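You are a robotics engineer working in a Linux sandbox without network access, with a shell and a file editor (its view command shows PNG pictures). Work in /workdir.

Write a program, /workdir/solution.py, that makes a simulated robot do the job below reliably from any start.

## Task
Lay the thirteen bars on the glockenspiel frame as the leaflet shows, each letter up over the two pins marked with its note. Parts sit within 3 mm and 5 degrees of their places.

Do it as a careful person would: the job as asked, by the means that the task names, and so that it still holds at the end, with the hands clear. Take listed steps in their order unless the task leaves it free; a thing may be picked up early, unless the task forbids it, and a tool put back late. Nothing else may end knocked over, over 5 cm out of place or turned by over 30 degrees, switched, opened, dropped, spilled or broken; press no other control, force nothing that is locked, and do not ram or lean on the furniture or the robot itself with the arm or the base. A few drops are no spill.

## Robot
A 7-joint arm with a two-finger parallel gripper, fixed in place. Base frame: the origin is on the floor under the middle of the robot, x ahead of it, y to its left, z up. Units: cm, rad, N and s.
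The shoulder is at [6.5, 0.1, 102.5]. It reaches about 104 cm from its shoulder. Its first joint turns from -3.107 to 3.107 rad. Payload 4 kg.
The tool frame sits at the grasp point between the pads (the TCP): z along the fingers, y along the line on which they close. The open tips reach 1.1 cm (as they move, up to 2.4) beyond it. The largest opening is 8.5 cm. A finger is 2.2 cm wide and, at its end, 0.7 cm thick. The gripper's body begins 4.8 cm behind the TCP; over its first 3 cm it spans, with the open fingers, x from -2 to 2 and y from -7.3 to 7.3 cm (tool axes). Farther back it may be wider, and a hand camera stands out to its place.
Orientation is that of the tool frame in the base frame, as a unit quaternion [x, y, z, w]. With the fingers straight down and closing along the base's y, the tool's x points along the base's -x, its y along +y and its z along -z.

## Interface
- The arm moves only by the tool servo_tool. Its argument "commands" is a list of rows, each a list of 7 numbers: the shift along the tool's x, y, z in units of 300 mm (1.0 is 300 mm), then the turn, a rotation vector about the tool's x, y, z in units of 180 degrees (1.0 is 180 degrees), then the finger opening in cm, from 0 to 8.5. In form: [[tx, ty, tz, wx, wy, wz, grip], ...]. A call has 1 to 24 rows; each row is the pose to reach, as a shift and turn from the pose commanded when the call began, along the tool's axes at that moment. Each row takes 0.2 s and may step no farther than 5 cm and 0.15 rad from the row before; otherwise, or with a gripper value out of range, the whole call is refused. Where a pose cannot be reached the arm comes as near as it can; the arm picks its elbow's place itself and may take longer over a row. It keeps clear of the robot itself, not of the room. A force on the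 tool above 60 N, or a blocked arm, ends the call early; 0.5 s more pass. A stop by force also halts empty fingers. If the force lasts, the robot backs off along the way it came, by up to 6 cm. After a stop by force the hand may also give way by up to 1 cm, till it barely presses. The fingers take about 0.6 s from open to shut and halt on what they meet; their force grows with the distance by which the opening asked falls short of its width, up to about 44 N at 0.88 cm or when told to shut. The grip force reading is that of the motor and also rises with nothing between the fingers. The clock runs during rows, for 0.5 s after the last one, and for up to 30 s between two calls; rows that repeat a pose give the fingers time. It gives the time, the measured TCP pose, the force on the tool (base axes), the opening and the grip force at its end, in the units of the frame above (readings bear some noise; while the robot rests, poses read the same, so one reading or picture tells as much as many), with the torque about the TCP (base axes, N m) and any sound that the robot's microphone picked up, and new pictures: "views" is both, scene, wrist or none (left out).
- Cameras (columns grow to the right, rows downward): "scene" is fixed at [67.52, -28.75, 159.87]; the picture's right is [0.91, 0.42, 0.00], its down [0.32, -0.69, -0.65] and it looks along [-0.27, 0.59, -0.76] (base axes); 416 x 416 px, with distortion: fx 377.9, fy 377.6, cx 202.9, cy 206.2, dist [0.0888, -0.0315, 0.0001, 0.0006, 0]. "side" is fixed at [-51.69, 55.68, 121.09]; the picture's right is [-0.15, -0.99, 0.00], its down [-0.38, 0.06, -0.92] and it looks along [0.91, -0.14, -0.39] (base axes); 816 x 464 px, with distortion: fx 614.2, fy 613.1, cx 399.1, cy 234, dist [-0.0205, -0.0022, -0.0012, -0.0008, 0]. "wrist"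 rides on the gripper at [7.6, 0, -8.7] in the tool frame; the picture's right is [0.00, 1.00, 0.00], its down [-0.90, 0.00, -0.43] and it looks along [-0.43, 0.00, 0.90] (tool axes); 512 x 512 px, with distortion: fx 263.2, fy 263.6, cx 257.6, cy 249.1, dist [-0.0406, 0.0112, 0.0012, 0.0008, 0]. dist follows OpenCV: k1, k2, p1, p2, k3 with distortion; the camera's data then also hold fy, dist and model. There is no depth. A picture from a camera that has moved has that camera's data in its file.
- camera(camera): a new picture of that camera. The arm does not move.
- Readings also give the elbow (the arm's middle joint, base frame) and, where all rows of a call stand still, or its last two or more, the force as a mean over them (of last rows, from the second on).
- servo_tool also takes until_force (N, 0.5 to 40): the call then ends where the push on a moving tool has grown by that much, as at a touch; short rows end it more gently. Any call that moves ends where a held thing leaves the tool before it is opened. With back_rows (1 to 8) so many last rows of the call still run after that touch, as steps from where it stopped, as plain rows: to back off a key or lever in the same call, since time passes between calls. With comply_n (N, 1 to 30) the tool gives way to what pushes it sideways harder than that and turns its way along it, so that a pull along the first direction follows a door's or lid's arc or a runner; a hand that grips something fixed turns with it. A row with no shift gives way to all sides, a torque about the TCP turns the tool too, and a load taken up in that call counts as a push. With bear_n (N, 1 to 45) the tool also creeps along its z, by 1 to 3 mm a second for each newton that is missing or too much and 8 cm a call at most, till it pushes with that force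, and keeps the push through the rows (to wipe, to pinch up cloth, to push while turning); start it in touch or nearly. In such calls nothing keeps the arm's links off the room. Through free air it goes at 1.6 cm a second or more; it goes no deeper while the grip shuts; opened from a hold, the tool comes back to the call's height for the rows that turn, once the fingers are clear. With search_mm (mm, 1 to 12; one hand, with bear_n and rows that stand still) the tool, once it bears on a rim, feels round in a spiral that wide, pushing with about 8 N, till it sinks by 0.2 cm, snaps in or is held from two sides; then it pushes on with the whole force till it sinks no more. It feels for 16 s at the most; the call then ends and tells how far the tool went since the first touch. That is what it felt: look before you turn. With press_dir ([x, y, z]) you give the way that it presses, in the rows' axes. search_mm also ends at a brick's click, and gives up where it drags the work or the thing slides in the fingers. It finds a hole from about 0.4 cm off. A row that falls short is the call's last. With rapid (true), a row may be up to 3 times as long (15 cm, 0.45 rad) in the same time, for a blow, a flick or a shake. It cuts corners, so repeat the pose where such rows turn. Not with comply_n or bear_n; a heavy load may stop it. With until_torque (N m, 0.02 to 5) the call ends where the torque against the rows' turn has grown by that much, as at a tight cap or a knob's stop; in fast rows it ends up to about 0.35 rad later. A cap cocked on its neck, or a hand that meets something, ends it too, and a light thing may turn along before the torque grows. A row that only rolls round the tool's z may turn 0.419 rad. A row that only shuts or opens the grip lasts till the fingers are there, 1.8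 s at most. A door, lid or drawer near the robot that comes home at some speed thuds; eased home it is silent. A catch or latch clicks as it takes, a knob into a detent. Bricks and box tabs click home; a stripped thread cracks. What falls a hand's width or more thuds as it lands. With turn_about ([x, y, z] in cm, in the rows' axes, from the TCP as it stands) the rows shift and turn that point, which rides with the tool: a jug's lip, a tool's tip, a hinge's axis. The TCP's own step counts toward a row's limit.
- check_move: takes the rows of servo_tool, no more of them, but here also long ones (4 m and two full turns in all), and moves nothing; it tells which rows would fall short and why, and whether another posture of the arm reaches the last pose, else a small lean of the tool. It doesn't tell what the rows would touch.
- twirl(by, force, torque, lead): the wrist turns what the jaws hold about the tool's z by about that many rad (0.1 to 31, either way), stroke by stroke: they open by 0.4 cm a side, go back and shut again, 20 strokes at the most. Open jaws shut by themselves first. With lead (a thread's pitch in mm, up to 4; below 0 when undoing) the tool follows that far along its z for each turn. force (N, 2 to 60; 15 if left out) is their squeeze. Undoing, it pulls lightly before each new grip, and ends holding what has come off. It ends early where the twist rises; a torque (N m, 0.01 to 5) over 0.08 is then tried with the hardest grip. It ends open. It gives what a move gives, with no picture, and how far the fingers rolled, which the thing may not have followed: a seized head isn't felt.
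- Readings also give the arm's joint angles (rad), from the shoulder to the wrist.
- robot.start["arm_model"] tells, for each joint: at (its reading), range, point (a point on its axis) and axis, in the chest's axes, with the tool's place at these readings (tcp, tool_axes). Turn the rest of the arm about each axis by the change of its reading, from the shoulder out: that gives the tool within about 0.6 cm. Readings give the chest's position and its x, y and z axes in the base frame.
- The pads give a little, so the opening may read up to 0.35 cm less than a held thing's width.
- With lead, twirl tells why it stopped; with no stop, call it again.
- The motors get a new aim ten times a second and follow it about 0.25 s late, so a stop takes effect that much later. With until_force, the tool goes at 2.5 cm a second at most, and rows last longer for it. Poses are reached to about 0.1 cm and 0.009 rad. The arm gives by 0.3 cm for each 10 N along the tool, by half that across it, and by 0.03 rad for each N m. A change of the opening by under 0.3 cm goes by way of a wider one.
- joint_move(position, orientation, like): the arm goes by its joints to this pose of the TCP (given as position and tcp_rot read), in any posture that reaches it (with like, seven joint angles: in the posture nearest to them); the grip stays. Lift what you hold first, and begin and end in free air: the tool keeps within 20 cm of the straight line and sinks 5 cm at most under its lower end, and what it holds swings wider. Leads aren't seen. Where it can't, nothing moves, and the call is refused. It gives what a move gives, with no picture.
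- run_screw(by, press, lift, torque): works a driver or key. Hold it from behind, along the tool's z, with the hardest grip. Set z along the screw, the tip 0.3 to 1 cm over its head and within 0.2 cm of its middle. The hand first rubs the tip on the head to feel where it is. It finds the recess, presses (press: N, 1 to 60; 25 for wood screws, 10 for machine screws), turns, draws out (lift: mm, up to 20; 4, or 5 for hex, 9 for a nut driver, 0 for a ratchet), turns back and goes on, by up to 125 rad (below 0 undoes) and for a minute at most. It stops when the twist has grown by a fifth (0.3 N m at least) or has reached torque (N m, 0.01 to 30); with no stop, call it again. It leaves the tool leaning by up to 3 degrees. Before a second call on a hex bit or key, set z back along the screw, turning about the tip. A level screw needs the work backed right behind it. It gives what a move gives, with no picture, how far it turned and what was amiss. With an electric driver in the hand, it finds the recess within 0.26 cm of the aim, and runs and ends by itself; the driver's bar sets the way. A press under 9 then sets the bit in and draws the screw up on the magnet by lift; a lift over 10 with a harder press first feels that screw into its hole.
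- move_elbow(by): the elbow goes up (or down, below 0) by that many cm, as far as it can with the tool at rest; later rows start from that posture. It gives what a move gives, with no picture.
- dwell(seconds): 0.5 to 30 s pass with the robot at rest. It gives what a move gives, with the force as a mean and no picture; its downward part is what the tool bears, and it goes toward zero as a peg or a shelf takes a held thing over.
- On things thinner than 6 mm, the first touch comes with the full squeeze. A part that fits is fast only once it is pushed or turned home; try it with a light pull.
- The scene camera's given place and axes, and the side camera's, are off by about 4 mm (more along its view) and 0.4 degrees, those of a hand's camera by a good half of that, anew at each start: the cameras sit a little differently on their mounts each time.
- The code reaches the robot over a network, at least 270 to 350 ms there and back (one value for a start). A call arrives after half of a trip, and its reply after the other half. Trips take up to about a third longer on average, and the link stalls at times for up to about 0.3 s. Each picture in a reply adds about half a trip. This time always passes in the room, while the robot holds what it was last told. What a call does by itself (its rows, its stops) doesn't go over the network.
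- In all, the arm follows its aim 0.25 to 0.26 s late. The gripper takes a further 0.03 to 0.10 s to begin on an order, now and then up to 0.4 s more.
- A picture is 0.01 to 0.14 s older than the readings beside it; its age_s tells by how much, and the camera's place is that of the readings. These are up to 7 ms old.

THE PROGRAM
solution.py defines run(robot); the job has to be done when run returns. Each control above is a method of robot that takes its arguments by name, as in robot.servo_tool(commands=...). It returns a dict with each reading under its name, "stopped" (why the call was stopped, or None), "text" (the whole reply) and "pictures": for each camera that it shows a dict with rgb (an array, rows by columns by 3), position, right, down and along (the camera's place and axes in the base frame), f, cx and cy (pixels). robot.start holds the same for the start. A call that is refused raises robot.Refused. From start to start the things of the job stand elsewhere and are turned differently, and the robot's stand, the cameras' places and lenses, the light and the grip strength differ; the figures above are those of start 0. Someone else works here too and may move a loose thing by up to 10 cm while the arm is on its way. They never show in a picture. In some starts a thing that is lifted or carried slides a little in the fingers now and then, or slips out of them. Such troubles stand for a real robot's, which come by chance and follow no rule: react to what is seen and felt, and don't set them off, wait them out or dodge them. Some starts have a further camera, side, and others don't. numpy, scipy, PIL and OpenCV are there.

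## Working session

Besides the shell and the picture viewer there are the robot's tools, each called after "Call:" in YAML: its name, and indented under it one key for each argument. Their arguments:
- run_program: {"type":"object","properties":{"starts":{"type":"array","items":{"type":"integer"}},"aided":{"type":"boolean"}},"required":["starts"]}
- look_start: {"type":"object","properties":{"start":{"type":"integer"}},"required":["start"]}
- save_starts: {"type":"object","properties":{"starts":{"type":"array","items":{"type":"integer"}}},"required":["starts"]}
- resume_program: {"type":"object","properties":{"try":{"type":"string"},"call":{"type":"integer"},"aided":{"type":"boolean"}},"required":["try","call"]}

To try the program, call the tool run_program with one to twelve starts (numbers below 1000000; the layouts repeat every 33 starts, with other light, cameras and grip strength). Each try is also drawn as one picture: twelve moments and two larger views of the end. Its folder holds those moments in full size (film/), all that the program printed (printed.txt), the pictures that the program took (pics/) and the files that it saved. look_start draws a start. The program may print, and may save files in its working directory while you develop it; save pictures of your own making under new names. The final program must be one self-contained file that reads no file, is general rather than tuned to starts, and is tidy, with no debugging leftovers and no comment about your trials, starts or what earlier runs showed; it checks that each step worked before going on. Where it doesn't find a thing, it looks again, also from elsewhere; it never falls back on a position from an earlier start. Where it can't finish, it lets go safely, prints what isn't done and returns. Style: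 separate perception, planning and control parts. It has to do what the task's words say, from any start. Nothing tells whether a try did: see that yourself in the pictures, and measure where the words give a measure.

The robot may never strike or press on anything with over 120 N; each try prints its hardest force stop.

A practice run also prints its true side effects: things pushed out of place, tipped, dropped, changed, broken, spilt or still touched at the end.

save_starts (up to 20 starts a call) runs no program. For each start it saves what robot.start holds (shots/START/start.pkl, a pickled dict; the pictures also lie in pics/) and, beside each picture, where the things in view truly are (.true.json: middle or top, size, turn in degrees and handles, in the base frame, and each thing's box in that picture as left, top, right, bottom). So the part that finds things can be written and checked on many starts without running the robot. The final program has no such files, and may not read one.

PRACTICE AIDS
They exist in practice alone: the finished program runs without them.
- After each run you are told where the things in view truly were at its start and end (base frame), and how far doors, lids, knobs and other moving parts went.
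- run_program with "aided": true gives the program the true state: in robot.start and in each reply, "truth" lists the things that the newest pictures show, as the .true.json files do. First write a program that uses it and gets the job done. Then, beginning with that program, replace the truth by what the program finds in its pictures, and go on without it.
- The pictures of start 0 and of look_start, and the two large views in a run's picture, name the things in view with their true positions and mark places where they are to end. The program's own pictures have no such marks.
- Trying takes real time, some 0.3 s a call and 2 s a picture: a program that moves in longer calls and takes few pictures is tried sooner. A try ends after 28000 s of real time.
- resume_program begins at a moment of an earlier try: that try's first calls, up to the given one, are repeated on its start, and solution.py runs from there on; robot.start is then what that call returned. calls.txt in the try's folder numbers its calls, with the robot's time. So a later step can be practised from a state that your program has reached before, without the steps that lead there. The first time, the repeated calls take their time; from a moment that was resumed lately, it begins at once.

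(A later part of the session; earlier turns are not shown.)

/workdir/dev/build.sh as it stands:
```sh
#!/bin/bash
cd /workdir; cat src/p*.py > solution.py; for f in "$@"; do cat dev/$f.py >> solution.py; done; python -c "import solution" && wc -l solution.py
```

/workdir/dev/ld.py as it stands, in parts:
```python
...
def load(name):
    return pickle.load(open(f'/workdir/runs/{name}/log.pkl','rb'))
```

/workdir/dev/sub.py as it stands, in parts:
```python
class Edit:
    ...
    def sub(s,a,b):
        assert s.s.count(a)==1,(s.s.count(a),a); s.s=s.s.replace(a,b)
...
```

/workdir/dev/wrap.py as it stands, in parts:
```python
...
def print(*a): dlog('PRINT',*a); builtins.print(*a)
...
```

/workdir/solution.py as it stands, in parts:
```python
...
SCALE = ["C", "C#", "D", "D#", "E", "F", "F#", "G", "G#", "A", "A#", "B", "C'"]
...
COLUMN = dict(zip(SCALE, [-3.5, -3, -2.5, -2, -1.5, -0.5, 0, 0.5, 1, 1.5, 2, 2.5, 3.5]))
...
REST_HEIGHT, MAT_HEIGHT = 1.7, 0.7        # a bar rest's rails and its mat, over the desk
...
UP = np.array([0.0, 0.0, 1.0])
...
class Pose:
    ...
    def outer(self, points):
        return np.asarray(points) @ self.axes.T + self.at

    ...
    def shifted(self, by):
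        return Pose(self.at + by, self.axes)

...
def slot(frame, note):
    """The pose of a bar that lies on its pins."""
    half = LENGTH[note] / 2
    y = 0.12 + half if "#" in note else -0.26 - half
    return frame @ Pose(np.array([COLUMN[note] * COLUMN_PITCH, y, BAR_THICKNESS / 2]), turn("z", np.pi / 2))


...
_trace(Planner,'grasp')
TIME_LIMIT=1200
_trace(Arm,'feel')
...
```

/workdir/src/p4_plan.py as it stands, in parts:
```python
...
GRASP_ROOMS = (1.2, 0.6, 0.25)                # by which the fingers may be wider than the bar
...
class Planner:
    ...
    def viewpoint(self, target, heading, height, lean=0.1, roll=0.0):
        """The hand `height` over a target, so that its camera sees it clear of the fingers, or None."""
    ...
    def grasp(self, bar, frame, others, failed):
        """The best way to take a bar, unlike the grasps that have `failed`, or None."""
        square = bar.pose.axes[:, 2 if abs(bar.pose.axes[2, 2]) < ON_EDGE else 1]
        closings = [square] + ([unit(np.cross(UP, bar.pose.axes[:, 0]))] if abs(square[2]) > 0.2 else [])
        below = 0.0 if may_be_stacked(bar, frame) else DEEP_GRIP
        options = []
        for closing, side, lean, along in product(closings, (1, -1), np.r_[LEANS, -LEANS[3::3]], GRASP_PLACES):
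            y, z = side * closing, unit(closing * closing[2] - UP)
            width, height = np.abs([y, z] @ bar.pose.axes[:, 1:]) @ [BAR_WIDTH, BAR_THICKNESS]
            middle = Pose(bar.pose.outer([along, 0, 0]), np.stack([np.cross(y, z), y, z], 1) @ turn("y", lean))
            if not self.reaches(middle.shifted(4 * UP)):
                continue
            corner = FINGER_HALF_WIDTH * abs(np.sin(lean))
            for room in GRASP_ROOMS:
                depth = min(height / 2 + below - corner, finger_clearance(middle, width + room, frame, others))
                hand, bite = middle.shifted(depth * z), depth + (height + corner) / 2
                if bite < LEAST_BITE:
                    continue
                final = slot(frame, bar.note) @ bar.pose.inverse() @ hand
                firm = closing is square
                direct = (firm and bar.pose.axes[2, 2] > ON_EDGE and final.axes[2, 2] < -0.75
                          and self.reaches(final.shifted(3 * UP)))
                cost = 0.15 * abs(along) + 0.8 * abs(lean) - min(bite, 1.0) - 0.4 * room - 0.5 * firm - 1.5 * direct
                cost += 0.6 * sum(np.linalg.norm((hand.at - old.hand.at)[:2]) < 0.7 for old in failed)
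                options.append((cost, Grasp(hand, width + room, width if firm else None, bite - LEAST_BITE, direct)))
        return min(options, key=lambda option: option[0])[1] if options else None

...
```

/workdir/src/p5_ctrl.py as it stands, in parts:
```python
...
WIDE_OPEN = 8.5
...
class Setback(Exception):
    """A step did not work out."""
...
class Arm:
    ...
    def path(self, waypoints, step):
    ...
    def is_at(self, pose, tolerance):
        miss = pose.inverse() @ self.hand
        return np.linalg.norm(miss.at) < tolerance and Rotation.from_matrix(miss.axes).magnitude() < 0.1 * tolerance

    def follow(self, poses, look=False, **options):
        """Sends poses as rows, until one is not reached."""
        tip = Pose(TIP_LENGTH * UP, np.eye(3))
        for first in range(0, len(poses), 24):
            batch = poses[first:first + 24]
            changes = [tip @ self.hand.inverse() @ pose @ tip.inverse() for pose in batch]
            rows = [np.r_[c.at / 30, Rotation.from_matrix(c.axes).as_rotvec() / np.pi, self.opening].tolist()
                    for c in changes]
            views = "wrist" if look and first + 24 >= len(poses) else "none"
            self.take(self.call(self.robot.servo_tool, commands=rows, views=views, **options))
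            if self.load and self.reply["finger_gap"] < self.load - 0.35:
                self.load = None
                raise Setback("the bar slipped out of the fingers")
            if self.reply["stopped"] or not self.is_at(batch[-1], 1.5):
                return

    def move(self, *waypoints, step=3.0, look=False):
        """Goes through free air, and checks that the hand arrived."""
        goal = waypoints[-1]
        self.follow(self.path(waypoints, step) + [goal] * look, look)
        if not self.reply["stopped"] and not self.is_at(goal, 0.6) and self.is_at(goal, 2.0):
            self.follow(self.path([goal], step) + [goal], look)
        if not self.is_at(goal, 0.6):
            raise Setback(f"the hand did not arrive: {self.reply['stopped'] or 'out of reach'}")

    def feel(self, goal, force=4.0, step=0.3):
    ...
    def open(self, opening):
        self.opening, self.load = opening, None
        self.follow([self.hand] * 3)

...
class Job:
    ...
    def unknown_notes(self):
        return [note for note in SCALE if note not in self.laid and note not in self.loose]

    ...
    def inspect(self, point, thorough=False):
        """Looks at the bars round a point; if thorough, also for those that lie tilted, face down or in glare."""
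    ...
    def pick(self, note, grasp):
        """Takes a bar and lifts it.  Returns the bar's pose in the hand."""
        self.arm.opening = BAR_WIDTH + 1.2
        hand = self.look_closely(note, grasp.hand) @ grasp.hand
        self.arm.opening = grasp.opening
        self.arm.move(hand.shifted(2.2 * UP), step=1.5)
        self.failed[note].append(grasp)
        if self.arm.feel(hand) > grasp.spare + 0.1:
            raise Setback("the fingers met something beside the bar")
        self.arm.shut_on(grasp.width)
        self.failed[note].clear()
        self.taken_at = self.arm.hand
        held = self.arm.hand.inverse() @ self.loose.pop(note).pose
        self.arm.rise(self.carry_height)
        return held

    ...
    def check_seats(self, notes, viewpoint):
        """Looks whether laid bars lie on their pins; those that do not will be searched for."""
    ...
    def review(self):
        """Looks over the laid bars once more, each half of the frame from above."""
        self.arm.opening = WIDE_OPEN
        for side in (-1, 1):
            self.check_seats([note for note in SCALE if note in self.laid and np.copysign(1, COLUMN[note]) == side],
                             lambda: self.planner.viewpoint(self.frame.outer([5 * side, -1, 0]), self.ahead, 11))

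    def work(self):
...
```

```bash
cd /workdir; sed -n '/^#289 grasp/,$p' runs/022_start41/log.txt | cut -c1-150 | head -110; grep -n -B3 -A3 '#159' runs/022_start53/log.txt | cut -c1-200; ls -la runs/022_start41 runs/022_start53; cat dev/ld.py
```

```text
#289 grasp -> G(P[21.51 43.83 76.92] [ 44.5   0.  180. ] op3.2 sp1.00 True) t=879
#290 follow_bar C' -> C' [21.46 43.81 77.92] h45 up1.00 o0.62 l0.84 | err [-0.14  0.01  0.02] -0 tilt 0 t=895
#292 feel -> 0.03 t=899
#294 pick C' -> P[ 0.05  0.25 -0.9 ] [  0.4  -0.1 179.8] t=903
#295 follow_bar C' -> C' [52.7  25.61 81.57] h45 up1.00 o0.55 l0.86 | err [-0.1   0.01  0.07] -0 tilt 0 t=907
#295 fit_frame -> P[49.23 35.69 78.57] [-45.3   0.    0. ] [] 0.88 t=907
#299 feel -> -0.10 t=912
#301 place C' -> None t=915
#302 fit_frame -> P[49.21 35.74 78.57] [-45.4   0.    0. ] [] 0.88 t=917
#302 follow_bar C' -> None t=917
#307 find_bars -> 
        C# [47.07 46.04 78.82] h45 up1.00 o0.57 l0.84 | err [-0.13  0.14  0.02] -0 tilt 0
        D [40.14 36.94 78.82] h45 up1.00 o0.62 l0.88 | err [-0.16  0.14  0.02] -0 tilt 0
        D# [48.85 43.5  78.82] h45 up1.00 o0.57 l0.90 | err [-0.15  0.1   0.02] -0 tilt 0
        E [42.39 35.26 78.82] h45 up1.00 o0.62 l0.87 | err [-0.11  0.06  0.02] -0 tilt 0
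        F [44.57 33.3  78.82] h45 up1.00 o0.58 l0.91 | err [-0.13  0.1   0.02] -0 tilt 0
        F# [52.67 39.27 78.82] h45 up1.00 o0.57 l0.83 | err [-0.13  0.07  0.02] -0 tilt 0
        G [46.8  31.46 78.82] h45 up1.00 o0.59 l0.87 | err [-0.1   0.06  0.02] -0 tilt 0
        G# [54.46 36.98 78.82] h45 up1.00 o0.61 l0.91 | err [-0.04  0.08  0.02] -0 tilt 0
        A [48.96 29.52 78.82] h45 up1.00 o0.60 l0.91 | err [-0.04  0.12  0.02] -0 tilt 0
        A# [56.41 34.56 78.82] h45 up1.00 o0.60 l0.89 | err [-0.09  0.16  0.02] -0 tilt 0
        B [51.21 27.66 78.82] h45 up1.00 o0.58 l0.89 | err [-0.09  0.06  0.02] -0 tilt 0
        C' [53.37 25.6  78.82] h45 up1.00 o0.47 l0.91 | err [-0.13  0.1   0.02] -0 tilt 0 t=928
#308 fit_frame -> P[49.25 35.73 78.57] [-45.3   0.    0. ] [] 0.58 t=943
#308 follow_bar C -> C [37.92 38.76 78.99] h44 up1.00 o0.58 l0.58 | err [-0.08  0.06  0.19] 0 tilt 0 t=943
#308 follow_bar C# -> C# [47.06 45.9  78.91] h45 up1.00 o0.54 l0.90 | err [-0.14  0.    0.11] -0 tilt 0 t=943
#308 follow_bar D -> D [40.26 36.92 79.09] h45 up1.00 o0.43 l0.12 | err [-0.04  0.12  0.29] -0 tilt 0 t=943
#308 follow_bar D# -> D# [48.98 43.51 78.66] h45 up1.00 o0.52 l0.68 | err [-0.02  0.11 -0.14] -0 tilt 0 t=943
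#308 follow_bar E -> None t=943
#308 follow_bar F -> None t=943
#309 fit_frame -> P[49.22 35.76 78.57] [-45.3   0.    0. ] [] 0.75 t=946
#309 follow_bar F# -> F# [52.69 39.22 78.97] h45 up1.00 o0.59 l0.82 | err [-0.11  0.02  0.17] -0 tilt 0 t=946
#309 follow_bar G -> G [46.85 31.44 78.97] h45 up1.00 o0.72 l0.83 | err [-0.05  0.04  0.17] -0 tilt 0 t=946
#309 follow_bar G# -> G# [54.4  36.92 78.94] h44 up1.00 o0.56 l0.87 | err [-0.1   0.02  0.14] -1 tilt 0 t=946
#309 follow_bar A -> A [49.02 29.54 79.14] h45 up1.00 o0.56 l0.57 | err [0.02 0.14 0.34] -0 tilt 0 t=946
#309 follow_bar A# -> A# [56.43 34.58 78.7 ] h45 up1.00 o0.60 l0.63 | err [-0.07  0.18 -0.1 ] -0 tilt 0 t=946
#309 follow_bar B -> B [51.23 27.71 79.07] h45 up1.00 o0.51 l0.26 | err [-0.07  0.11  0.27] -0 tilt 0 t=946
#309 follow_bar C' -> None t=946
#314 find_bars -> 
        C [37.85 38.77 78.82] h44 up1.00 o0.53 l0.91 | err [-0.15  0.07  0.02] 0 tilt 0
        C# [47.1  45.97 78.82] h45 up1.00 o0.59 l0.91 | err [-0.1   0.07  0.02] -0 tilt 0
        D [40.2  36.9  78.82] h45 up1.00 o0.54 l0.90 | err [-0.1   0.1   0.02] -0 tilt 0
        D# [48.99 43.44 78.82] h44 up1.00 o0.58 l0.89 | err [-0.01  0.04  0.02] -1 tilt 0
        F# [52.75 39.26 78.82] h45 up1.00 o0.65 l0.82 | err [-0.05  0.06  0.02] -0 tilt 0
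        G [46.87 31.41 78.82] h45 up1.00 o0.51 l0.68 | err [-0.03  0.01  0.02] -0 tilt 0
        G# [54.56 36.94 78.82] h44 up1.00 o0.65 l0.90 | err [0.06 0.04 0.02] -1 tilt 0
        A [49.03 29.47 78.82] h44 up1.00 o0.52 l0.82 | err [0.03 0.07 0.02] -1 tilt 0
        A# [56.5  34.51 78.82] h44 up1.00 o0.62 l0.90 | err [-0.    0.11  0.02] -1 tilt 0
        E [42.44 35.24 78.82] h45 up1.00 o0.47 l0.79 | err [-0.06  0.04  0.02] -0 tilt 0
        F [44.61 33.29 78.82] h45 up1.00 o0.47 l0.76 | err [-0.09  0.09  0.02] -0 tilt 0 t=958
#319 find_bars -> 
        C# [47.08 46.08 78.82] h44 up1.00 o0.56 l0.81 | err [-0.12  0.18  0.02] -1 tilt 0
        D [40.12 36.94 78.82] h45 up1.00 o0.61 l0.88 | err [-0.18  0.14  0.02] -0 tilt 0
        D# [48.84 43.53 78.82] h44 up1.00 o0.56 l0.92 | err [-0.16  0.13  0.02] -1 tilt 0
        E [42.39 35.25 78.82] h45 up1.00 o0.60 l0.87 | err [-0.11  0.05  0.02] -0 tilt 0
        F [44.56 33.3  78.82] h45 up1.00 o0.55 l0.90 | err [-0.14  0.1   0.02] -0 tilt 0
        F# [52.67 39.27 78.82] h45 up1.00 o0.56 l0.83 | err [-0.13  0.07  0.02] -0 tilt 0
        G [46.79 31.46 78.82] h45 up1.00 o0.56 l0.88 | err [-0.11  0.06  0.02] 0 tilt 0
        G# [54.45 36.99 78.82] h45 up1.00 o0.60 l0.91 | err [-0.05  0.09  0.02] -0 tilt 0
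        A [48.96 29.52 78.82] h45 up1.00 o0.57 l0.92 | err [-0.04  0.12  0.02] -0 tilt 0
        A# [56.41 34.56 78.82] h45 up1.00 o0.59 l0.89 | err [-0.09  0.16  0.02] -0 tilt 0
        B [51.2  27.66 78.82] h45 up1.00 o0.55 l0.91 | err [-0.1   0.06  0.02] -0 tilt 0
        C' [53.37 25.6  78.82] h45 up1.00 o0.43 l0.89 | err [-0.13  0.1   0.02] -0 tilt 0 t=982
#320 fit_frame -> P[49.27 35.73 78.57] [-45.3   0.    0. ] [] 0.62 t=997
#320 follow_bar C -> C [37.93 38.78 79.  ] h44 up1.00 o0.61 l0.60 | err [-0.07  0.08  0.2 ] 0 tilt 0 t=997
#320 follow_bar C# -> C# [47.08 45.89 79.01] h45 up1.00 o0.58 l0.91 | err [-0.12 -0.01  0.21] -0 tilt 0 t=997
#320 follow_bar D -> D [40.28 36.93 79.08] h45 up1.00 o0.50 l0.34 | err [-0.02  0.13  0.28] -0 tilt 0 t=997
#320 follow_bar D# -> D# [48.99 43.53 78.66] h45 up1.00 o0.55 l0.82 | err [-0.01  0.13 -0.14] -0 tilt 0 t=997
#320 follow_bar E -> E [42.47 35.27 79.06] h45 up1.00 o0.44 l0.10 | err [-0.03  0.07  0.26] -0 tilt 0 t=997
#320 follow_bar F -> F [44.69 33.61 80.04] h46 up1.00 o0.44 l0.12 | err [-0.01  0.41  1.24] 1 tilt 0 t=997
#321 fit_frame -> P[49.2  35.76 78.57] [-45.4   0.    0. ] [] 0.80 t=1000
#321 follow_bar F# -> F# [52.67 39.25 78.86] h45 up1.00 o0.57 l0.79 | err [-0.13  0.05  0.06] -0 tilt 0 t=1000
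#321 follow_bar G -> G [46.82 31.45 78.98] h45 up1.00 o0.68 l0.81 | err [-0.08  0.05  0.18] 0 tilt 0 t=1000
#321 follow_bar G# -> G# [54.36 36.93 79.04] h44 up1.00 o0.52 l0.83 | err [-0.14  0.03  0.24] -1 tilt 0 t=1000
#321 follow_bar A -> A [48.98 29.56 79.09] h45 up1.00 o0.45 l0.17 | err [-0.02  0.16  0.29] -0 tilt 0 t=1000
#321 follow_bar A# -> A# [56.41 34.56 78.69] h45 up1.00 o0.52 l0.13 | err [-0.09  0.16 -0.11] -0 tilt 0 t=1000
#321 follow_bar B -> B [51.17 27.68 78.94] h45 up1.00 o0.43 l0.12 | err [-0.13  0.08  0.14] -0 tilt 0 t=1000
#321 follow_bar C' -> None t=1000
#326 find_bars -> 
        C [37.84 38.78 78.82] h44 up1.00 o0.54 l0.87 | err [-0.16  0.08  0.02] 0 tilt 0
        C# [47.08 45.96 78.82] h45 up1.00 o0.58 l0.91 | err [-0.12  0.06  0.02] -0 tilt 0
        D [40.19 36.92 78.82] h45 up1.00 o0.58 l0.93 | err [-0.11  0.12  0.02] -0 tilt 0
        D# [48.91 43.48 78.82] h45 up1.00 o0.59 l0.88 | err [-0.09  0.08  0.02] 0 tilt 0
        E [42.43 35.23 78.82] h45 up1.00 o0.51 l0.88 | err [-0.07  0.03  0.02] -0 tilt 0
        F# [52.75 39.26 78.82] h44 up1.00 o0.62 l0.84 | err [-0.05  0.06  0.02] -1 tilt 0
        G [46.84 31.43 78.82] h45 up1.00 o0.47 l0.77 | err [-0.06  0.03  0.02] -0 tilt 0
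        G# [54.52 36.95 78.82] h45 up1.00 o0.63 l0.89 | err [0.02 0.05 0.02] -0 tilt 0
        A [49.01 29.47 78.82] h45 up1.00 o0.50 l0.66 | err [0.01 0.07 0.02] -0 tilt 0
        A# [56.45 34.53 78.82] h44 up1.00 o0.61 l0.86 | err [-0.05  0.13  0.02] -1 tilt 0
        B [51.26 27.62 78.82] h44 up1.00 o0.49 l0.75 | err [-0.04  0.02  0.02] -1 tilt 0
        F [44.6  33.29 78.82] h45 up1.00 o0.48 l0.83 | err [-0.1   0.09  0.02] -0 tilt 0 t=1012
#331 find_bars -> 
        C# [47.04 46.05 78.82] h45 up1.00 o0.57 l0.81 | err [-0.16  0.15  0.02] -0 tilt 0
        D [40.13 36.94 78.82] h45 up1.00 o0.61 l0.90 | err [-0.17  0.14  0.02] -0 tilt 0
        D# [48.84 43.51 78.82] h45 up1.00 o0.57 l0.89 | err [-0.16  0.11  0.02] -0 tilt 0
        E [42.4  35.26 78.82] h45 up1.00 o0.61 l0.91 | err [-0.1   0.06  0.02] -0 tilt 0
        F [44.57 33.31 78.82] h45 up1.00 o0.56 l0.86 | err [-0.13  0.11  0.02] -0 tilt 0
        F# [52.66 39.26 78.82] h45 up1.00 o0.57 l0.82 | err [-0.14  0.06  0.02] -0 tilt 0
        G [46.8  31.46 78.82] h45 up1.00 o0.57 l0.87 | err [-0.1   0.06  0.02] 0 tilt 0
        G# [54.46 37.   78.82] h45 up1.00 o0.60 l0.90 | err [-0.04  0.1   0.02] -0 tilt 0
        A [48.97 29.52 78.82] h45 up1.00 o0.58 l0.92 | err [-0.03  0.12  0.02] -0 tilt 0
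        A# [56.41 34.56 78.82] h45 up1.00 o0.59 l0.88 | err [-0.09  0.16  0.02] -0 tilt 0
        B [51.21 27.66 78.82] h45 up1.00 o0.55 l0.92 | err [-0.09  0.06  0.02] -0 tilt 0
        C' [53.38 25.59 78.82] h45 up1.00 o0.45 l0.89 | err [-0.12  0.09  0.02] -0 tilt 0 t=1035
#332 fit_frame -> P[49.25 35.72 78.57] [-45.3   0.    0. ] [] 0.62 t=1048
#332 follow_bar C -> C [37.89 38.75 79.  ] h44 up1.00 o0.65 l0.76 | err [-0.11  0.05  0.2 ] 0 tilt 0 t=1048
#332 follow_bar C# -> C# [47.02 45.88 78.9 ] h45 up1.00 o0.58 l0.92 | err [-0.18 -0.02  0.1 ] -0 tilt 0 t=1048
#332 follow_bar D -> D [40.24 36.91 79.08] h45 up1.00 o0.53 l0.35 | err [-0.06  0.11  0.28] -0 tilt 0 t=1048
#332 follow_bar D# -> D# [48.97 43.52 78.66] h45 up1.00 o0.59 l0.89 | err [-0.03  0.12 -0.14] -0 tilt 0 t=1048
#332 follow_bar E -> E [42.45 35.27 79.05] h45 up1.00 o0.48 l0.20 | err [-0.05  0.07  0.25] 0 tilt 0 t=1048
144-        A# [50.62 42.39 76.24] h49 up1.00 o0.42 l0.92 | err [0.02 0.09 0.04] -1 tilt 0 t=529
145-#156 grasp -> G(P[50.62 42.39 76.02] [ 49.4   0.  180. ] op3.2 sp0.22 True) t=529
146-#157 follow_bar A# -> A# [50.57 42.32 76.24] h49 up1.00 o0.51 l0.92 | err [-0.03  0.02  0.04] -1 tilt 0 t=547
147:#159 pick FAILED the hand did not arrive: out of reach
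148-PRINT A#: the hand did not arrive: out of reach
149-#167 find_bars -> 
150-        F# [38.62 53.48 78.84] h45 up1.00 o0.59 l0.85 | err [0.02 0.18 0.04] -0 tilt 0
runs/022_start41:
total 136920
drwxr-xr-x  4 agent agent      4096 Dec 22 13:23 .
drwxr-xr-x 57 agent agent      4096 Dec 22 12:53 ..
-rw-r--r--  1 agent agent      7561 Jan  1  1970 calls.txt
drwxr-xr-x  2 agent agent      4096 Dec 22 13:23 film
-rw-r--r--  1 agent agent   1295355 Jan  1  1970 film.png
-rw-r--r--  1 agent agent 138751566 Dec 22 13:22 log.pkl
-rw-r--r--  1 agent agent     31056 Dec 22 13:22 log.txt
drwxr-xr-x  2 agent agent     20480 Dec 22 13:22 pics
-rw-r--r--  1 agent agent       290 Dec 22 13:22 printed.txt
-rw-r--r--  1 agent agent     75322 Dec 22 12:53 solution.py

runs/022_start53:
total 109884
drwxr-xr-x  4 agent agent      4096 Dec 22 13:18 .
drwxr-xr-x 57 agent agent      4096 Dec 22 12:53 ..
-rw-r--r--  1 agent agent      6675 Jan  1  1970 calls.txt
drwxr-xr-x  2 agent agent      4096 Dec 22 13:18 film
-rw-r--r--  1 agent agent   1323633 Jan  1  1970 film.png
-rw-r--r--  1 agent agent 111058155 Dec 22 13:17 log.pkl
-rw-r--r--  1 agent agent     20036 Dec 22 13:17 log.txt
drwxr-xr-x  2 agent agent     12288 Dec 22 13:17 pics
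-rw-r--r--  1 agent agent       312 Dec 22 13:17 printed.txt
-rw-r--r--  1 agent agent     75322 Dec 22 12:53 solution.py
exec(open('/workdir/dev/lib.py').read())
def load(name):
    return pickle.load(open(f'/workdir/runs/{name}/log.pkl','rb'))
```

```bash
cd /workdir; python - <<'EOF'
import pickle, numpy as np, cv2
R=pickle.load(open('runs/022_start53/log.pkl','rb'))
for i in list(range(156,162))+list(range(181,185)):
    r=R[i]; print(i,r['tag'],r['position'],r['force'],r['finger_gap'],r['stopped'],len(r['kw'].get('commands',[])), r['text'][:150].replace('\n',' '))
ims=[R[i]['pictures']['wrist']['rgb'] for i in (152,157)]
cv2.imwrite('dev/a.png',np.hstack(ims)[...,::-1])
EOF
```

```text
156 search/inspect/look_from [49.59, 41.29, 90.57] [-0.2, 0.5, 0.1] 8.52 None 10 clock: 528.9 position: [49.59, 41.29, 90.57] tcp_rot: [0.913, 0.38, -0.137, 0.058] force: [-0.2, 0.5, 0.1] wrist_torque: [-0.02, 0.0, 0.02] finger_gap
157 pick/look_closely/look_from [50.7, 42.33, 83.31] [-0.2, 0.4, 0.0] 3.25 None 5 clock: 547.3 position: [50.7, 42.33, 83.31] tcp_rot: [0.909, 0.416, 0.0, 0.001] force: [-0.2, 0.4, 0.0] wrist_torque: [0.0, 0.02, -0.01] finger_gap: 3
158 lay_bars/advance/pick [50.63, 42.4, 81.32] [-2.6, -1.7, 10.3] 3.28 None 2 clock: 548.9 position: [50.63, 42.4, 81.32] tcp_rot: [0.908, 0.419, 0.004, -0.003] force: [-2.6, -1.7, 10.3] wrist_torque: [-0.23, -0.14, -0.08] finge
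159 lay_bars/advance/pick [50.69, 42.41, 81.26] [-0.3, 0.1, 18.8] 3.37 None 2 clock: 550.2 position: [50.69, 42.41, 81.26] tcp_rot: [0.908, 0.419, 0.003, 0.005] force: [-0.3, 0.1, 18.8] wrist_torque: [-0.27, -0.31, -0.02] finger
160 recover/let_go/open [50.68, 42.47, 81.25] [-0.9, 1.0, 1.7] 3.79 None 3 clock: 552.4 position: [50.68, 42.47, 81.25] tcp_rot: [0.908, 0.419, 0.004, 0.008] force: [-0.9, 1.0, 1.7] mean force: [-1.55, 0.65, 1.38] wrist_torqu
161 recover/let_go/rise [50.39, 42.18, 83.56] [-0.1, -0.4, -0.5] 3.85 None 2 clock: 553.7 position: [50.39, 42.18, 83.56] tcp_rot: [0.909, 0.418, -0.002, 0.0] force: [-0.1, -0.4, -0.5] wrist_torque: [0.01, 0.0, -0.01] finger_ga
181 lay_bars/advance/pick [51.38, 41.85, 81.42] [1.5, 1.2, 8.8] 3.46 None 2 clock: 627.4 position: [51.38, 41.85, 81.42] tcp_rot: [0.854, 0.521, 0.005, 0.002] force: [1.5, 1.2, 8.8] wrist_torque: [-0.21, -0.16, 0.02] finger_ga
182 lay_bars/advance/pick [51.31, 41.74, 80.44] [2.2, -0.5, 6.5] 3.61 None 2 clock: 629.2 position: [51.31, 41.74, 80.44] tcp_rot: [0.853, 0.522, -0.001, 0.002] force: [2.2, -0.5, 6.5] wrist_torque: [-0.05, -0.05, 0.04] finger_
183 advance/pick/feel [51.03, 41.9, 79.87] [-2.3, 0.9, 3.3] 3.44 stopped in row 5: the force on the tool changed by as much as was asked; the commanded pose now lies on the row's line, as far along as the tool got 7 clock: 630.9 position: [51.03, 41.9, 79.87] tcp_rot: [0.853, 0.522, -0.005, 0.0] force: [-2.3, 0.9, 3.3] wrist_torque: [-0.11, -0.04, 0.0] finger_gap:
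184 recover/let_go/open [50.93, 42.01, 79.98] [-2.3, 0.7, 0.6] 3.79 None 3 clock: 633.2 position: [50.93, 42.01, 79.98] tcp_rot: [0.853, 0.522, -0.005, 0.0] force: [-2.3, 0.7, 0.6] mean force: [-2.07, 0.93, 1.21] wrist_torque
```

View /workdir/dev/a.png

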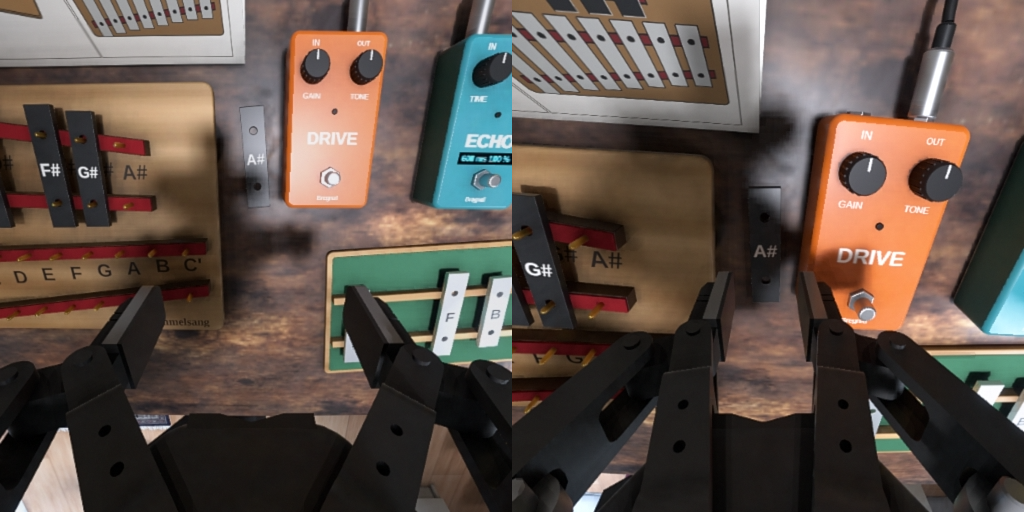

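```bash
cd /workdir; cat > /tmp/e3.py <<'EOF'
exec(open('/workdir/dev/sub.py').read())
with Edit('src/p4_plan.py') as e:
    e.sub('for room in GRASP_ROOMS:','for room in GRASP_ROOMS[1:] if failed else GRASP_ROOMS:')
with Edit('src/p5_ctrl.py') as e:
    e.sub('''        if not self.reply["stopped"] and not self.is_at(goal, 0.6) and self.is_at(goal, 2.0):
            self.follow(self.path([goal], step) + [goal], look)
        if not self.is_at(goal, 0.6):
            raise Setback(f"the hand did not arrive: {self.reply['stopped'] or 'out of reach'}")
''','''        if not self.is_at(goal, 0.6) and self.is_at(goal, 2.0) and not self.is_held_up():
            self.follow(self.path([goal], step) + [goal], look)
        if not self.is_at(goal, 0.6):
            raise Setback("the hand met something on its way" if self.is_held_up() else "the hand did not arrive")
''')
    e.sub('''    def follow(self, poses''','''    def is_held_up(self):
        return bool(self.reply["stopped"]) or np.linalg.norm(self.reply["force"]) > 6

    def follow(self, poses''')
    e.sub('''        self.arm.move(hand.shifted(2.2 * UP), step=1.5)
        self.failed[note].append(grasp)
''','''        self.failed[note].append(grasp)
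        on_desk = hand.at[2] < self.desk + MAT_HEIGHT - 0.1       # where taller things may stand beside it
        self.arm.move(hand.shifted((4.5 if on_desk else 2.2) * UP), step=1.5)
''')
    e.sub('''        """Looks over the laid bars once more, each half of the frame from above."""
        self.arm.opening = WIDE_OPEN
        for side in (-1, 1):
            self.check_seats([note for note in SCALE if note in self.laid and np.copysign(1, COLUMN[note]) == side],
                             lambda: self.planner.viewpoint(self.frame.outer([5 * side, -1, 0]), self.ahead, 11))
''','''        """Looks over the laid bars once more: each half of the frame from above, and from more sides if in doubt."""
        self.arm.opening = WIDE_OPEN
        for side in (-1, 1):
            notes = [note for note in SCALE if note in self.laid and np.copysign(1, COLUMN[note]) == side]
            self.check_seats(notes, lambda: self.planner.viewpoint(self.frame.outer([5 * side, -1, 0]), self.ahead, 11))
            for note in notes:
                if note in self.unknown_notes():
                    self.inspect(slot(self.frame, note).at, thorough=True)
''')
EOF
python /tmp/e3.py; cat dev/moved.py; dev/build.sh wrap drop moved; sed -i 's/^TIME_LIMIT=1200/TIME_LIMIT=1600/' solution.py; awk 'length>120{print FILENAME": "FNR}' src/*.py; rm runs/022*/log.pkl; df -h /workdir | tail -1
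```

```text
wrote /workdir/src/p4_plan.py
wrote /workdir/src/p5_ctrl.py

_adv=Job.advance; _CNT=[0,None]
def _advance(s,note):
    if _CNT[1] is not s: _CNT[:]=[0,s]
    _CNT[0]+=1; g=np.random.default_rng(int(s.arm.robot.start['pictures']['scene']['rgb'].sum())+_CNT[0])
    if _CNT[0]==2:
        a=g.uniform(0,6.28); d=g.uniform(3,10)*np.array([np.cos(a),-abs(np.sin(a)),0]); d=s.frame.axes@d; side=np.sign(s.frame.inner(s.loose[note].pose.at)[0])
        for n,b in list(s.loose.items()):
            if np.sign(s.frame.inner(b.pose.at)[0])==side: s.loose[n]=replace(b,pose=b.pose.shifted(d))
        dlog('INJECT rest belief shift',d)
    if _CNT[0]==8:
        a=g.uniform(0,6.28); d=g.uniform(3,10)*np.array([np.cos(a),-abs(np.sin(a)),0]); t=g.uniform(-.3,.3)
        s.frame=s.frame.nudged([*d,0,0,t]); dlog('INJECT frame belief shift',d,t)
    return _adv(s,note)
Job.advance=_advance
1517 solution.py
/dev/vda        252G  2.3G   79G   3% /
```

Call:
run_program:
  starts: [46,48,49,50]
  aided: true

```text
start 46: the program ran to its end; ended at 1676 s after 560 calls; force stops 0; side effects: none; picture: runs/023_start46/film.png
truly, at the start (base frame, cm): natural note bar middle [10.0, 65.5, 77.9], turned -39.0 degrees; sharp note bar middle [16.6, 60.9, 77.9], turned -38.0 degrees; natural note bar middle [65.7, 8.3, 77.9], turned -46.0 degrees; sharp note bar middle [52.3, 21.5, 77.9], turned -44.0 degrees; natural note bar middle [3.7, 70.6, 77.9], turned -39.0 degrees; natural note bar middle [56.0, 18.5, 77.9], turned -47.0 degrees; sharp note bar middle [22.9, 55.8, 77.9], turned -36.0 degrees; natural note bar middle [13.4, 63.3, 77.9], turned -35.0 degrees; sharp note bar middle [62.5, 11.7, 77.9], turned -49.0 degrees; natural note bar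 middle [49.0, 24.9, 77.9], turned -47.0 degrees; sharp note bar middle [6.9, 68.1, 77.9], turned -36.0 degrees; natural note bar middle [59.2, 15.1, 77.9], turned -44.0 degrees; natural note bar middle [19.7, 58.2, 77.9], turned -39.0 degrees; glockenspiel frame middle [42.4, 49.5, 77.9], turned -45.0 degrees; drive pedal footswitch middle [60.7, 37.4, 80.6], slid to -0.0 (shut 0.0, open 0.2); bar rest middle [57.4, 16.6, 76.8], turned -46.0 degrees
truly, at the end (base frame, cm): natural note bar middle [31.3, 52.5, 78.8], turned -45.0 degrees; sharp note bar middle [40.4, 59.5, 78.8], turned -45.0 degrees; natural note bar middle [33.4, 50.7, 78.8], turned -45.0 degrees; sharp note bar middle [37.3, 45.1, 79.0], turned -14.0 degrees; natural note bar middle [35.7, 48.8, 78.8], turned -43.0 degrees; natural note bar middle [55.4, 19.0, 77.9], turned -43.0 degrees; sharp note bar middle [46.0, 53.0, 78.8], turned -45.0 degrees; natural note bar middle [13.4, 63.3, 77.9], turned -35.0 degrees; sharp note bar middle [47.8, 50.7, 78.8], turned -44.0 degrees; natural note bar middle [49.0, 24.9, 77.9], turned -47.0 degrees; sharp note bar middle [49.6, 48.4, 78.8], turned -45.0 degrees; natural note bar middle [59.2, 15.1, 77.9], turned -44.0 degrees; natural note bar middle [19.6, 58.3, 77.9], turned -38.0 degrees; glockenspiel frame middle [42.5, 49.4, 77.9], turned -45.0 degrees; drive pedal footswitch middle [60.7, 37.4, 80.6], slid to -0.0 (shut 0.0, open 0.2); glockenspiel leaflet middle [54.1, 69.6, 89.3], turned -45.0 degrees
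truly, parts that move: drive pedal footswitch slides from 0 (shut) to 2 (open) mm: -0 at the start, -0 to -0 on the way, -0 at the end; echo pedal footswitch slides from 0 (shut) to 2 (open) mm: -0 at the start, -0 to -0 on the way, -0 at the end; metronome switch turns from -12 (shut) to 12 (open) degrees: -12 at the start, -12 to -12 on the way, -12 at the end; tempo dial turns from 0 (shut) to 270 (open) degrees: 67.5 at the start, 67.5 to 67.5 on the way, 67.5 at the end; drive gain knob turns from 0 (shut) to 270 (open) degrees: 135 at the start, 135 to 135 on the way, 135 at the end
C#: the bar slipped out of the fingers
C#: the bar is not where it was
C#: the bar slipped out of the fingers
C#: the fingers did not close on a bar
D#: the bar slipped out of the fingers
D#: the bar slipped out of the fingers
D#: the fingers met something beside the bar
D#: the fingers did not close on a bar
D#: the bar is not where it was
looking for D#: the hand did not arrive
D#: the bar is nowhere to be seen
F: the hand met something on its way
F: the hand met something on its way
F: the hand met something on its way
F: the hand met something on its way
F: the hand met something on its way
F: the hand met something on its way
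F: the bar does not go over its pins
F: the bar does not go over its pins
F: the bar does not go over its pins
Stopped: the search has taken too long
Not done: these bars are not on their pins: D#, F, G, A, B, C'

start 48: the program ran to its end; ended at 1077 s after 366 calls; force stops 0; side effects: none; picture: runs/023_start48/film.png
truly, at the start (base frame, cm): natural note bar middle [25.2, 67.4, 77.9], turned -45.0 degrees; sharp note bar middle [31.3, 62.2, 77.9], turned -43.0 degrees; natural note bar middle [75.9, 8.1, 77.9], turned -52.0 degrees; sharp note bar middle [64.1, 22.8, 77.9], turned -51.0 degrees; natural note bar middle [19.4, 73.1, 77.9], turned -45.0 degrees; natural note bar middle [67.4, 19.4, 77.9], turned -54.0 degrees; sharp note bar middle [37.0, 56.5, 77.9], turned -42.0 degrees; natural note bar middle [28.3, 64.9, 77.9], turned -40.0 degrees; sharp note bar middle [73.0, 11.9, 77.9], turned -55.0 degrees; natural note bar middle [61.2, 26.5, 77.9], turned -54.0 degrees; sharp note bar middle [22.4, 70.4, 77.9], turned -42.0 degrees; natural note bar middle [70.2, 15.6, 77.9], turned -51.0 degrees; natural note bar middle [34.1, 59.3, 77.9], turned -45.0 degrees
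truly, at the end (base frame, cm): natural note bar middle [44.8, 53.3, 78.8], turned -45.0 degrees; sharp note bar middle [54.0, 60.2, 78.8], turned -45.0 degrees; natural note bar middle [47.0, 51.5, 78.8], turned -45.0 degrees; sharp note bar middle [55.7, 57.8, 78.8], turned -45.0 degrees; natural note bar middle [49.2, 49.6, 78.8], turned -45.0 degrees; natural note bar middle [51.4, 47.7, 78.8], turned -45.0 degrees; sharp note bar middle [59.5, 53.6, 78.8], turned -45.0 degrees; natural note bar middle [53.5, 45.7, 78.8], turned -45.0 degrees; sharp note bar middle [61.3, 51.4, 78.8], turned -45.0 degrees; natural note bar middle [55.7, 43.9, 78.8], turned -45.0 degrees; sharp note bar middle [63.2, 49.1, 78.8], turned -45.0 degrees; natural note bar middle [58.0, 42.0, 78.8], turned -45.0 degrees; natural note bar middle [60.2, 40.1, 78.8], turned -46.0 degrees; glockenspiel frame middle [56.0, 50.1, 77.9], turned -45.0 degrees; drive pedal footswitch middle [74.9, 37.4, 80.6], slid to -0.0 (shut 0.0, open 0.2); drive gain knob middle [78.8, 43.7, 80.3], turned to 135.0 degrees (shut 0.0, open 270.0)
truly, parts that move: drive pedal footswitch slides from 0 (shut) to 2 (open) mm: -0 at the start, -0 to -0 on the way, -0 at the end; drive gain knob turns from 0 (shut) to 270 (open) degrees: 135 at the start, 135 to 135 on the way, 135 at the end; echo pedal footswitch slides from 0 (shut) to 2 (open) mm: -0 at the start, -0 to -0 on the way, -0 at the end; metronome switch turns from -12 (shut) to 12 (open) degrees: -12 at the start, -12 to -12 on the way, -12 at the end; tempo dial turns from 0 (shut) to 270 (open) degrees: 67.5 at the start, 67.5 to 67.5 on the way, 67.5 at the end
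D#: the bar is not where it was
A#: the bar slipped out of the fingers
A#: the bar slipped out of the fingers
A#: the fingers met something beside the bar
A#: the fingers did not close on a bar
A#: the fingers met something beside the bar
A#: the hand did not arrive
A#: the fingers met something beside the bar
A#: the fingers met something beside the bar
A#: the bar slipped out of the fingers
C#: the bar does not sit in the fingers as it should
C: the bar slipped out of the fingers
All thirteen bars lie on their pins.

start 49: the program ran to its end; ended at 678 s after 242 calls; force stops 0; side effects: none; picture: runs/023_start49/film.png
truly, at the start (base frame, cm): natural note bar middle [10.7, 67.8, 77.9], turned -37.0 degrees; sharp note bar middle [17.5, 63.5, 77.9], turned -36.0 degrees; natural note bar middle [71.8, 5.4, 77.9], turned -52.0 degrees; sharp note bar middle [60.0, 20.0, 77.9], turned -51.0 degrees; natural note bar middle [4.3, 72.7, 77.9], turned -37.0 degrees; natural note bar middle [63.3, 16.6, 77.9], turned -54.0 degrees; sharp note bar middle [23.9, 58.6, 77.9], turned -34.0 degrees; natural note bar middle [14.2, 65.8, 77.9], turned -33.0 degrees; sharp note bar middle [69.0, 9.1, 77.9], turned -55.0 degrees; natural note bar middle [57.1, 23.7, 77.9], turned -54.0 degrees; sharp note bar middle [7.6, 70.4, 77.9], turned -34.0 degrees; natural note bar middle [66.1, 12.9, 77.9], turned -51.0 degrees; natural note bar middle [20.6, 60.9, 77.9], turned -37.0 degrees; bar rest middle [14.2, 65.8, 76.8], turned -35.0 degrees
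truly, at the end (base frame, cm): natural note bar middle [37.9, 53.1, 78.8], turned -45.0 degrees; sharp note bar middle [46.9, 60.0, 78.8], turned -45.0 degrees; natural note bar middle [40.1, 51.2, 78.8], turned -45.0 degrees; sharp note bar middle [48.9, 57.6, 78.8], turned -45.0 degrees; natural note bar middle [42.4, 49.4, 78.8], turned -45.0 degrees; natural note bar middle [44.5, 47.5, 78.8], turned -45.0 degrees; sharp note bar middle [52.6, 53.4, 78.8], turned -44.0 degrees; natural note bar middle [46.7, 45.6, 78.8], turned -45.0 degrees; sharp note bar middle [54.6, 51.1, 78.8], turned -45.0 degrees; natural note bar middle [48.9, 43.7, 78.8], turned -46.0 degrees; sharp note bar middle [56.2, 48.8, 78.8], turned -45.0 degrees; natural note bar middle [51.1, 41.8, 78.8], turned -45.0 degrees; natural note bar middle [53.2, 39.7, 78.8], turned -45.0 degrees; glockenspiel frame middle [49.1, 49.9, 77.9], turned -45.0 degrees; drive pedal footswitch middle [67.8, 37.4, 80.6], slid to -0.0 (shut 0.0, open 0.2); drive gain knob middle [71.7, 43.7, 80.3], turned to 135.0 degrees (shut 0.0, open 270.0)
truly, parts that move: drive pedal footswitch slides from 0 (shut) to 2 (open) mm: -0 at the start, -0 to -0 on the way, -0 at the end; drive gain knob turns from 0 (shut) to 270 (open) degrees: 135 at the start, 135 to 135 on the way, 135 at the end; echo pedal footswitch slides from 0 (shut) to 2 (open) mm: -0 at the start, -0 to -0 on the way, -0 at the end; metronome switch turns from -12 (shut) to 12 (open) degrees: -12 at the start, -12 to -12 on the way, -12 at the end; tempo dial turns from 0 (shut) to 270 (open) degrees: 67.5 at the start, 67.5 to 67.5 on the way, 67.5 at the end
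D#: the bar is not where it was
D#: the bar slipped out of the fingers
A#: the bar slipped out of the fingers
A#: the bar slipped out of the fingers
C: the bar slipped out of the fingers
C: the fingers did not close on a bar
D: the bar is not where it was
All thirteen bars lie on their pins.

start 50: the program ran to its end; ended at 1622 s after 552 calls; force stops 0; side effects: none; picture: runs/023_start50/film.png
truly, at the start (base frame, cm): natural note bar middle [10.4, 58.9, 77.9], turned -57.0 degrees; sharp note bar middle [15.3, 52.4, 77.9], turned -55.0 degrees; natural note bar middle [70.7, 2.2, 77.9], turned -36.0 degrees; sharp note bar middle [55.3, 13.0, 77.9], turned -35.0 degrees; natural note bar middle [6.0, 65.6, 77.9], turned -57.0 degrees; natural note bar middle [59.4, 10.6, 77.9], turned -38.0 degrees; sharp note bar middle [19.7, 45.7, 77.9], turned -54.0 degrees; natural note bar middle [13.0, 55.7, 77.9], turned -52.0 degrees; sharp note bar middle [67.0, 5.0, 77.9], turned -39.0 degrees; natural note bar middle [51.5, 15.8, 77.9], turned -38.0 degrees; sharp note bar middle [8.3, 62.3, 77.9], turned -54.0 degrees; natural note bar middle [63.2, 7.8, 77.9], turned -35.0 degrees; natural note bar middle [17.4, 49.0, 77.9], turned -57.0 degrees; drive pedal footswitch middle [60.7, 30.3, 80.6], slid to -0.0 (shut 0.0, open 0.2); glockenspiel frame middle [42.4, 42.4, 77.9], turned -45.0 degrees; drive gain knob middle [64.6, 36.6, 80.3], turned to 135.0 degrees (shut 0.0, open 270.0)
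truly, at the end (base frame, cm): natural note bar middle [31.1, 45.7, 78.8], turned -46.0 degrees; sharp note bar middle [40.5, 52.6, 78.8], turned -46.0 degrees; natural note bar middle [33.5, 43.7, 78.8], turned -46.0 degrees; sharp note bar middle [42.3, 50.3, 78.8], turned -46.0 degrees; natural note bar middle [7.9, 64.3, 77.9], turned -57.0 degrees; natural note bar middle [59.4, 10.6, 77.9], turned -38.0 degrees; sharp note bar middle [40.3, 42.3, 79.7], turned 56.0 degrees; natural note bar middle [13.0, 55.7, 77.9], turned -52.0 degrees; sharp note bar middle [41.5, 35.9, 77.4], turned 49.0 degrees; natural note bar middle [51.5, 15.8, 77.9], turned -38.0 degrees; sharp note bar middle [49.6, 41.3, 78.8], turned -46.0 degrees; natural note bar middle [63.2, 7.8, 77.9], turned -35.0 degrees; natural note bar middle [17.4, 49.0, 77.9], turned -57.0 degrees; glockenspiel frame middle [42.4, 42.4, 77.9], turned -46.0 degrees; glockenspiel leaflet middle [54.1, 62.5, 89.3], turned -45.0 degrees; drive pedal footswitch middle [60.7, 30.3, 80.6], slid to -0.0 (shut 0.0, open 0.2)
truly, parts that move: drive pedal footswitch slides from 0 (shut) to 2 (open) mm: -0 at the start, -0 to -0 on the way, -0 at the end; drive gain knob turns from 0 (shut) to 270 (open) degrees: 135 at the start, 135 to 135 on the way, 135 at the end; echo pedal footswitch slides from 0 (shut) to 2 (open) mm: -0 at the start, -0 to -0 on the way, -0 at the end; tempo dial turns from 0 (shut) to 270 (open) degrees: 67.5 at the start, 67.5 to 67.5 on the way, 67.5 at the end; metronome switch turns from -12 (shut) to 12 (open) degrees: -12 at the start, -12 to -12 on the way, -12 at the end
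D#: the bar is not where it was
G#: the bar slipped out of the fingers
G#: the bar slipped out of the fingers
G#: the fingers met something beside the bar
G#: the fingers met something beside the bar
D#: the bar slipped out of the fingers
F#: the bar slipped out of the fingers
F#: the bar is nowhere to be seen
D: the bar slipped out of the fingers
E: the bar does not go over its pins
E: the bar does not go over its pins
E: the bar does not go over its pins
E: the bar does not go over its pins
E: the bar does not go over its pins
E: the bar does not go over its pins
putting the bar back: the bar slipped out of the fingers
Stopped: the search has taken too long
Not done: these bars are not on their pins: F#, G#, E, F, G, A, B, C'
```

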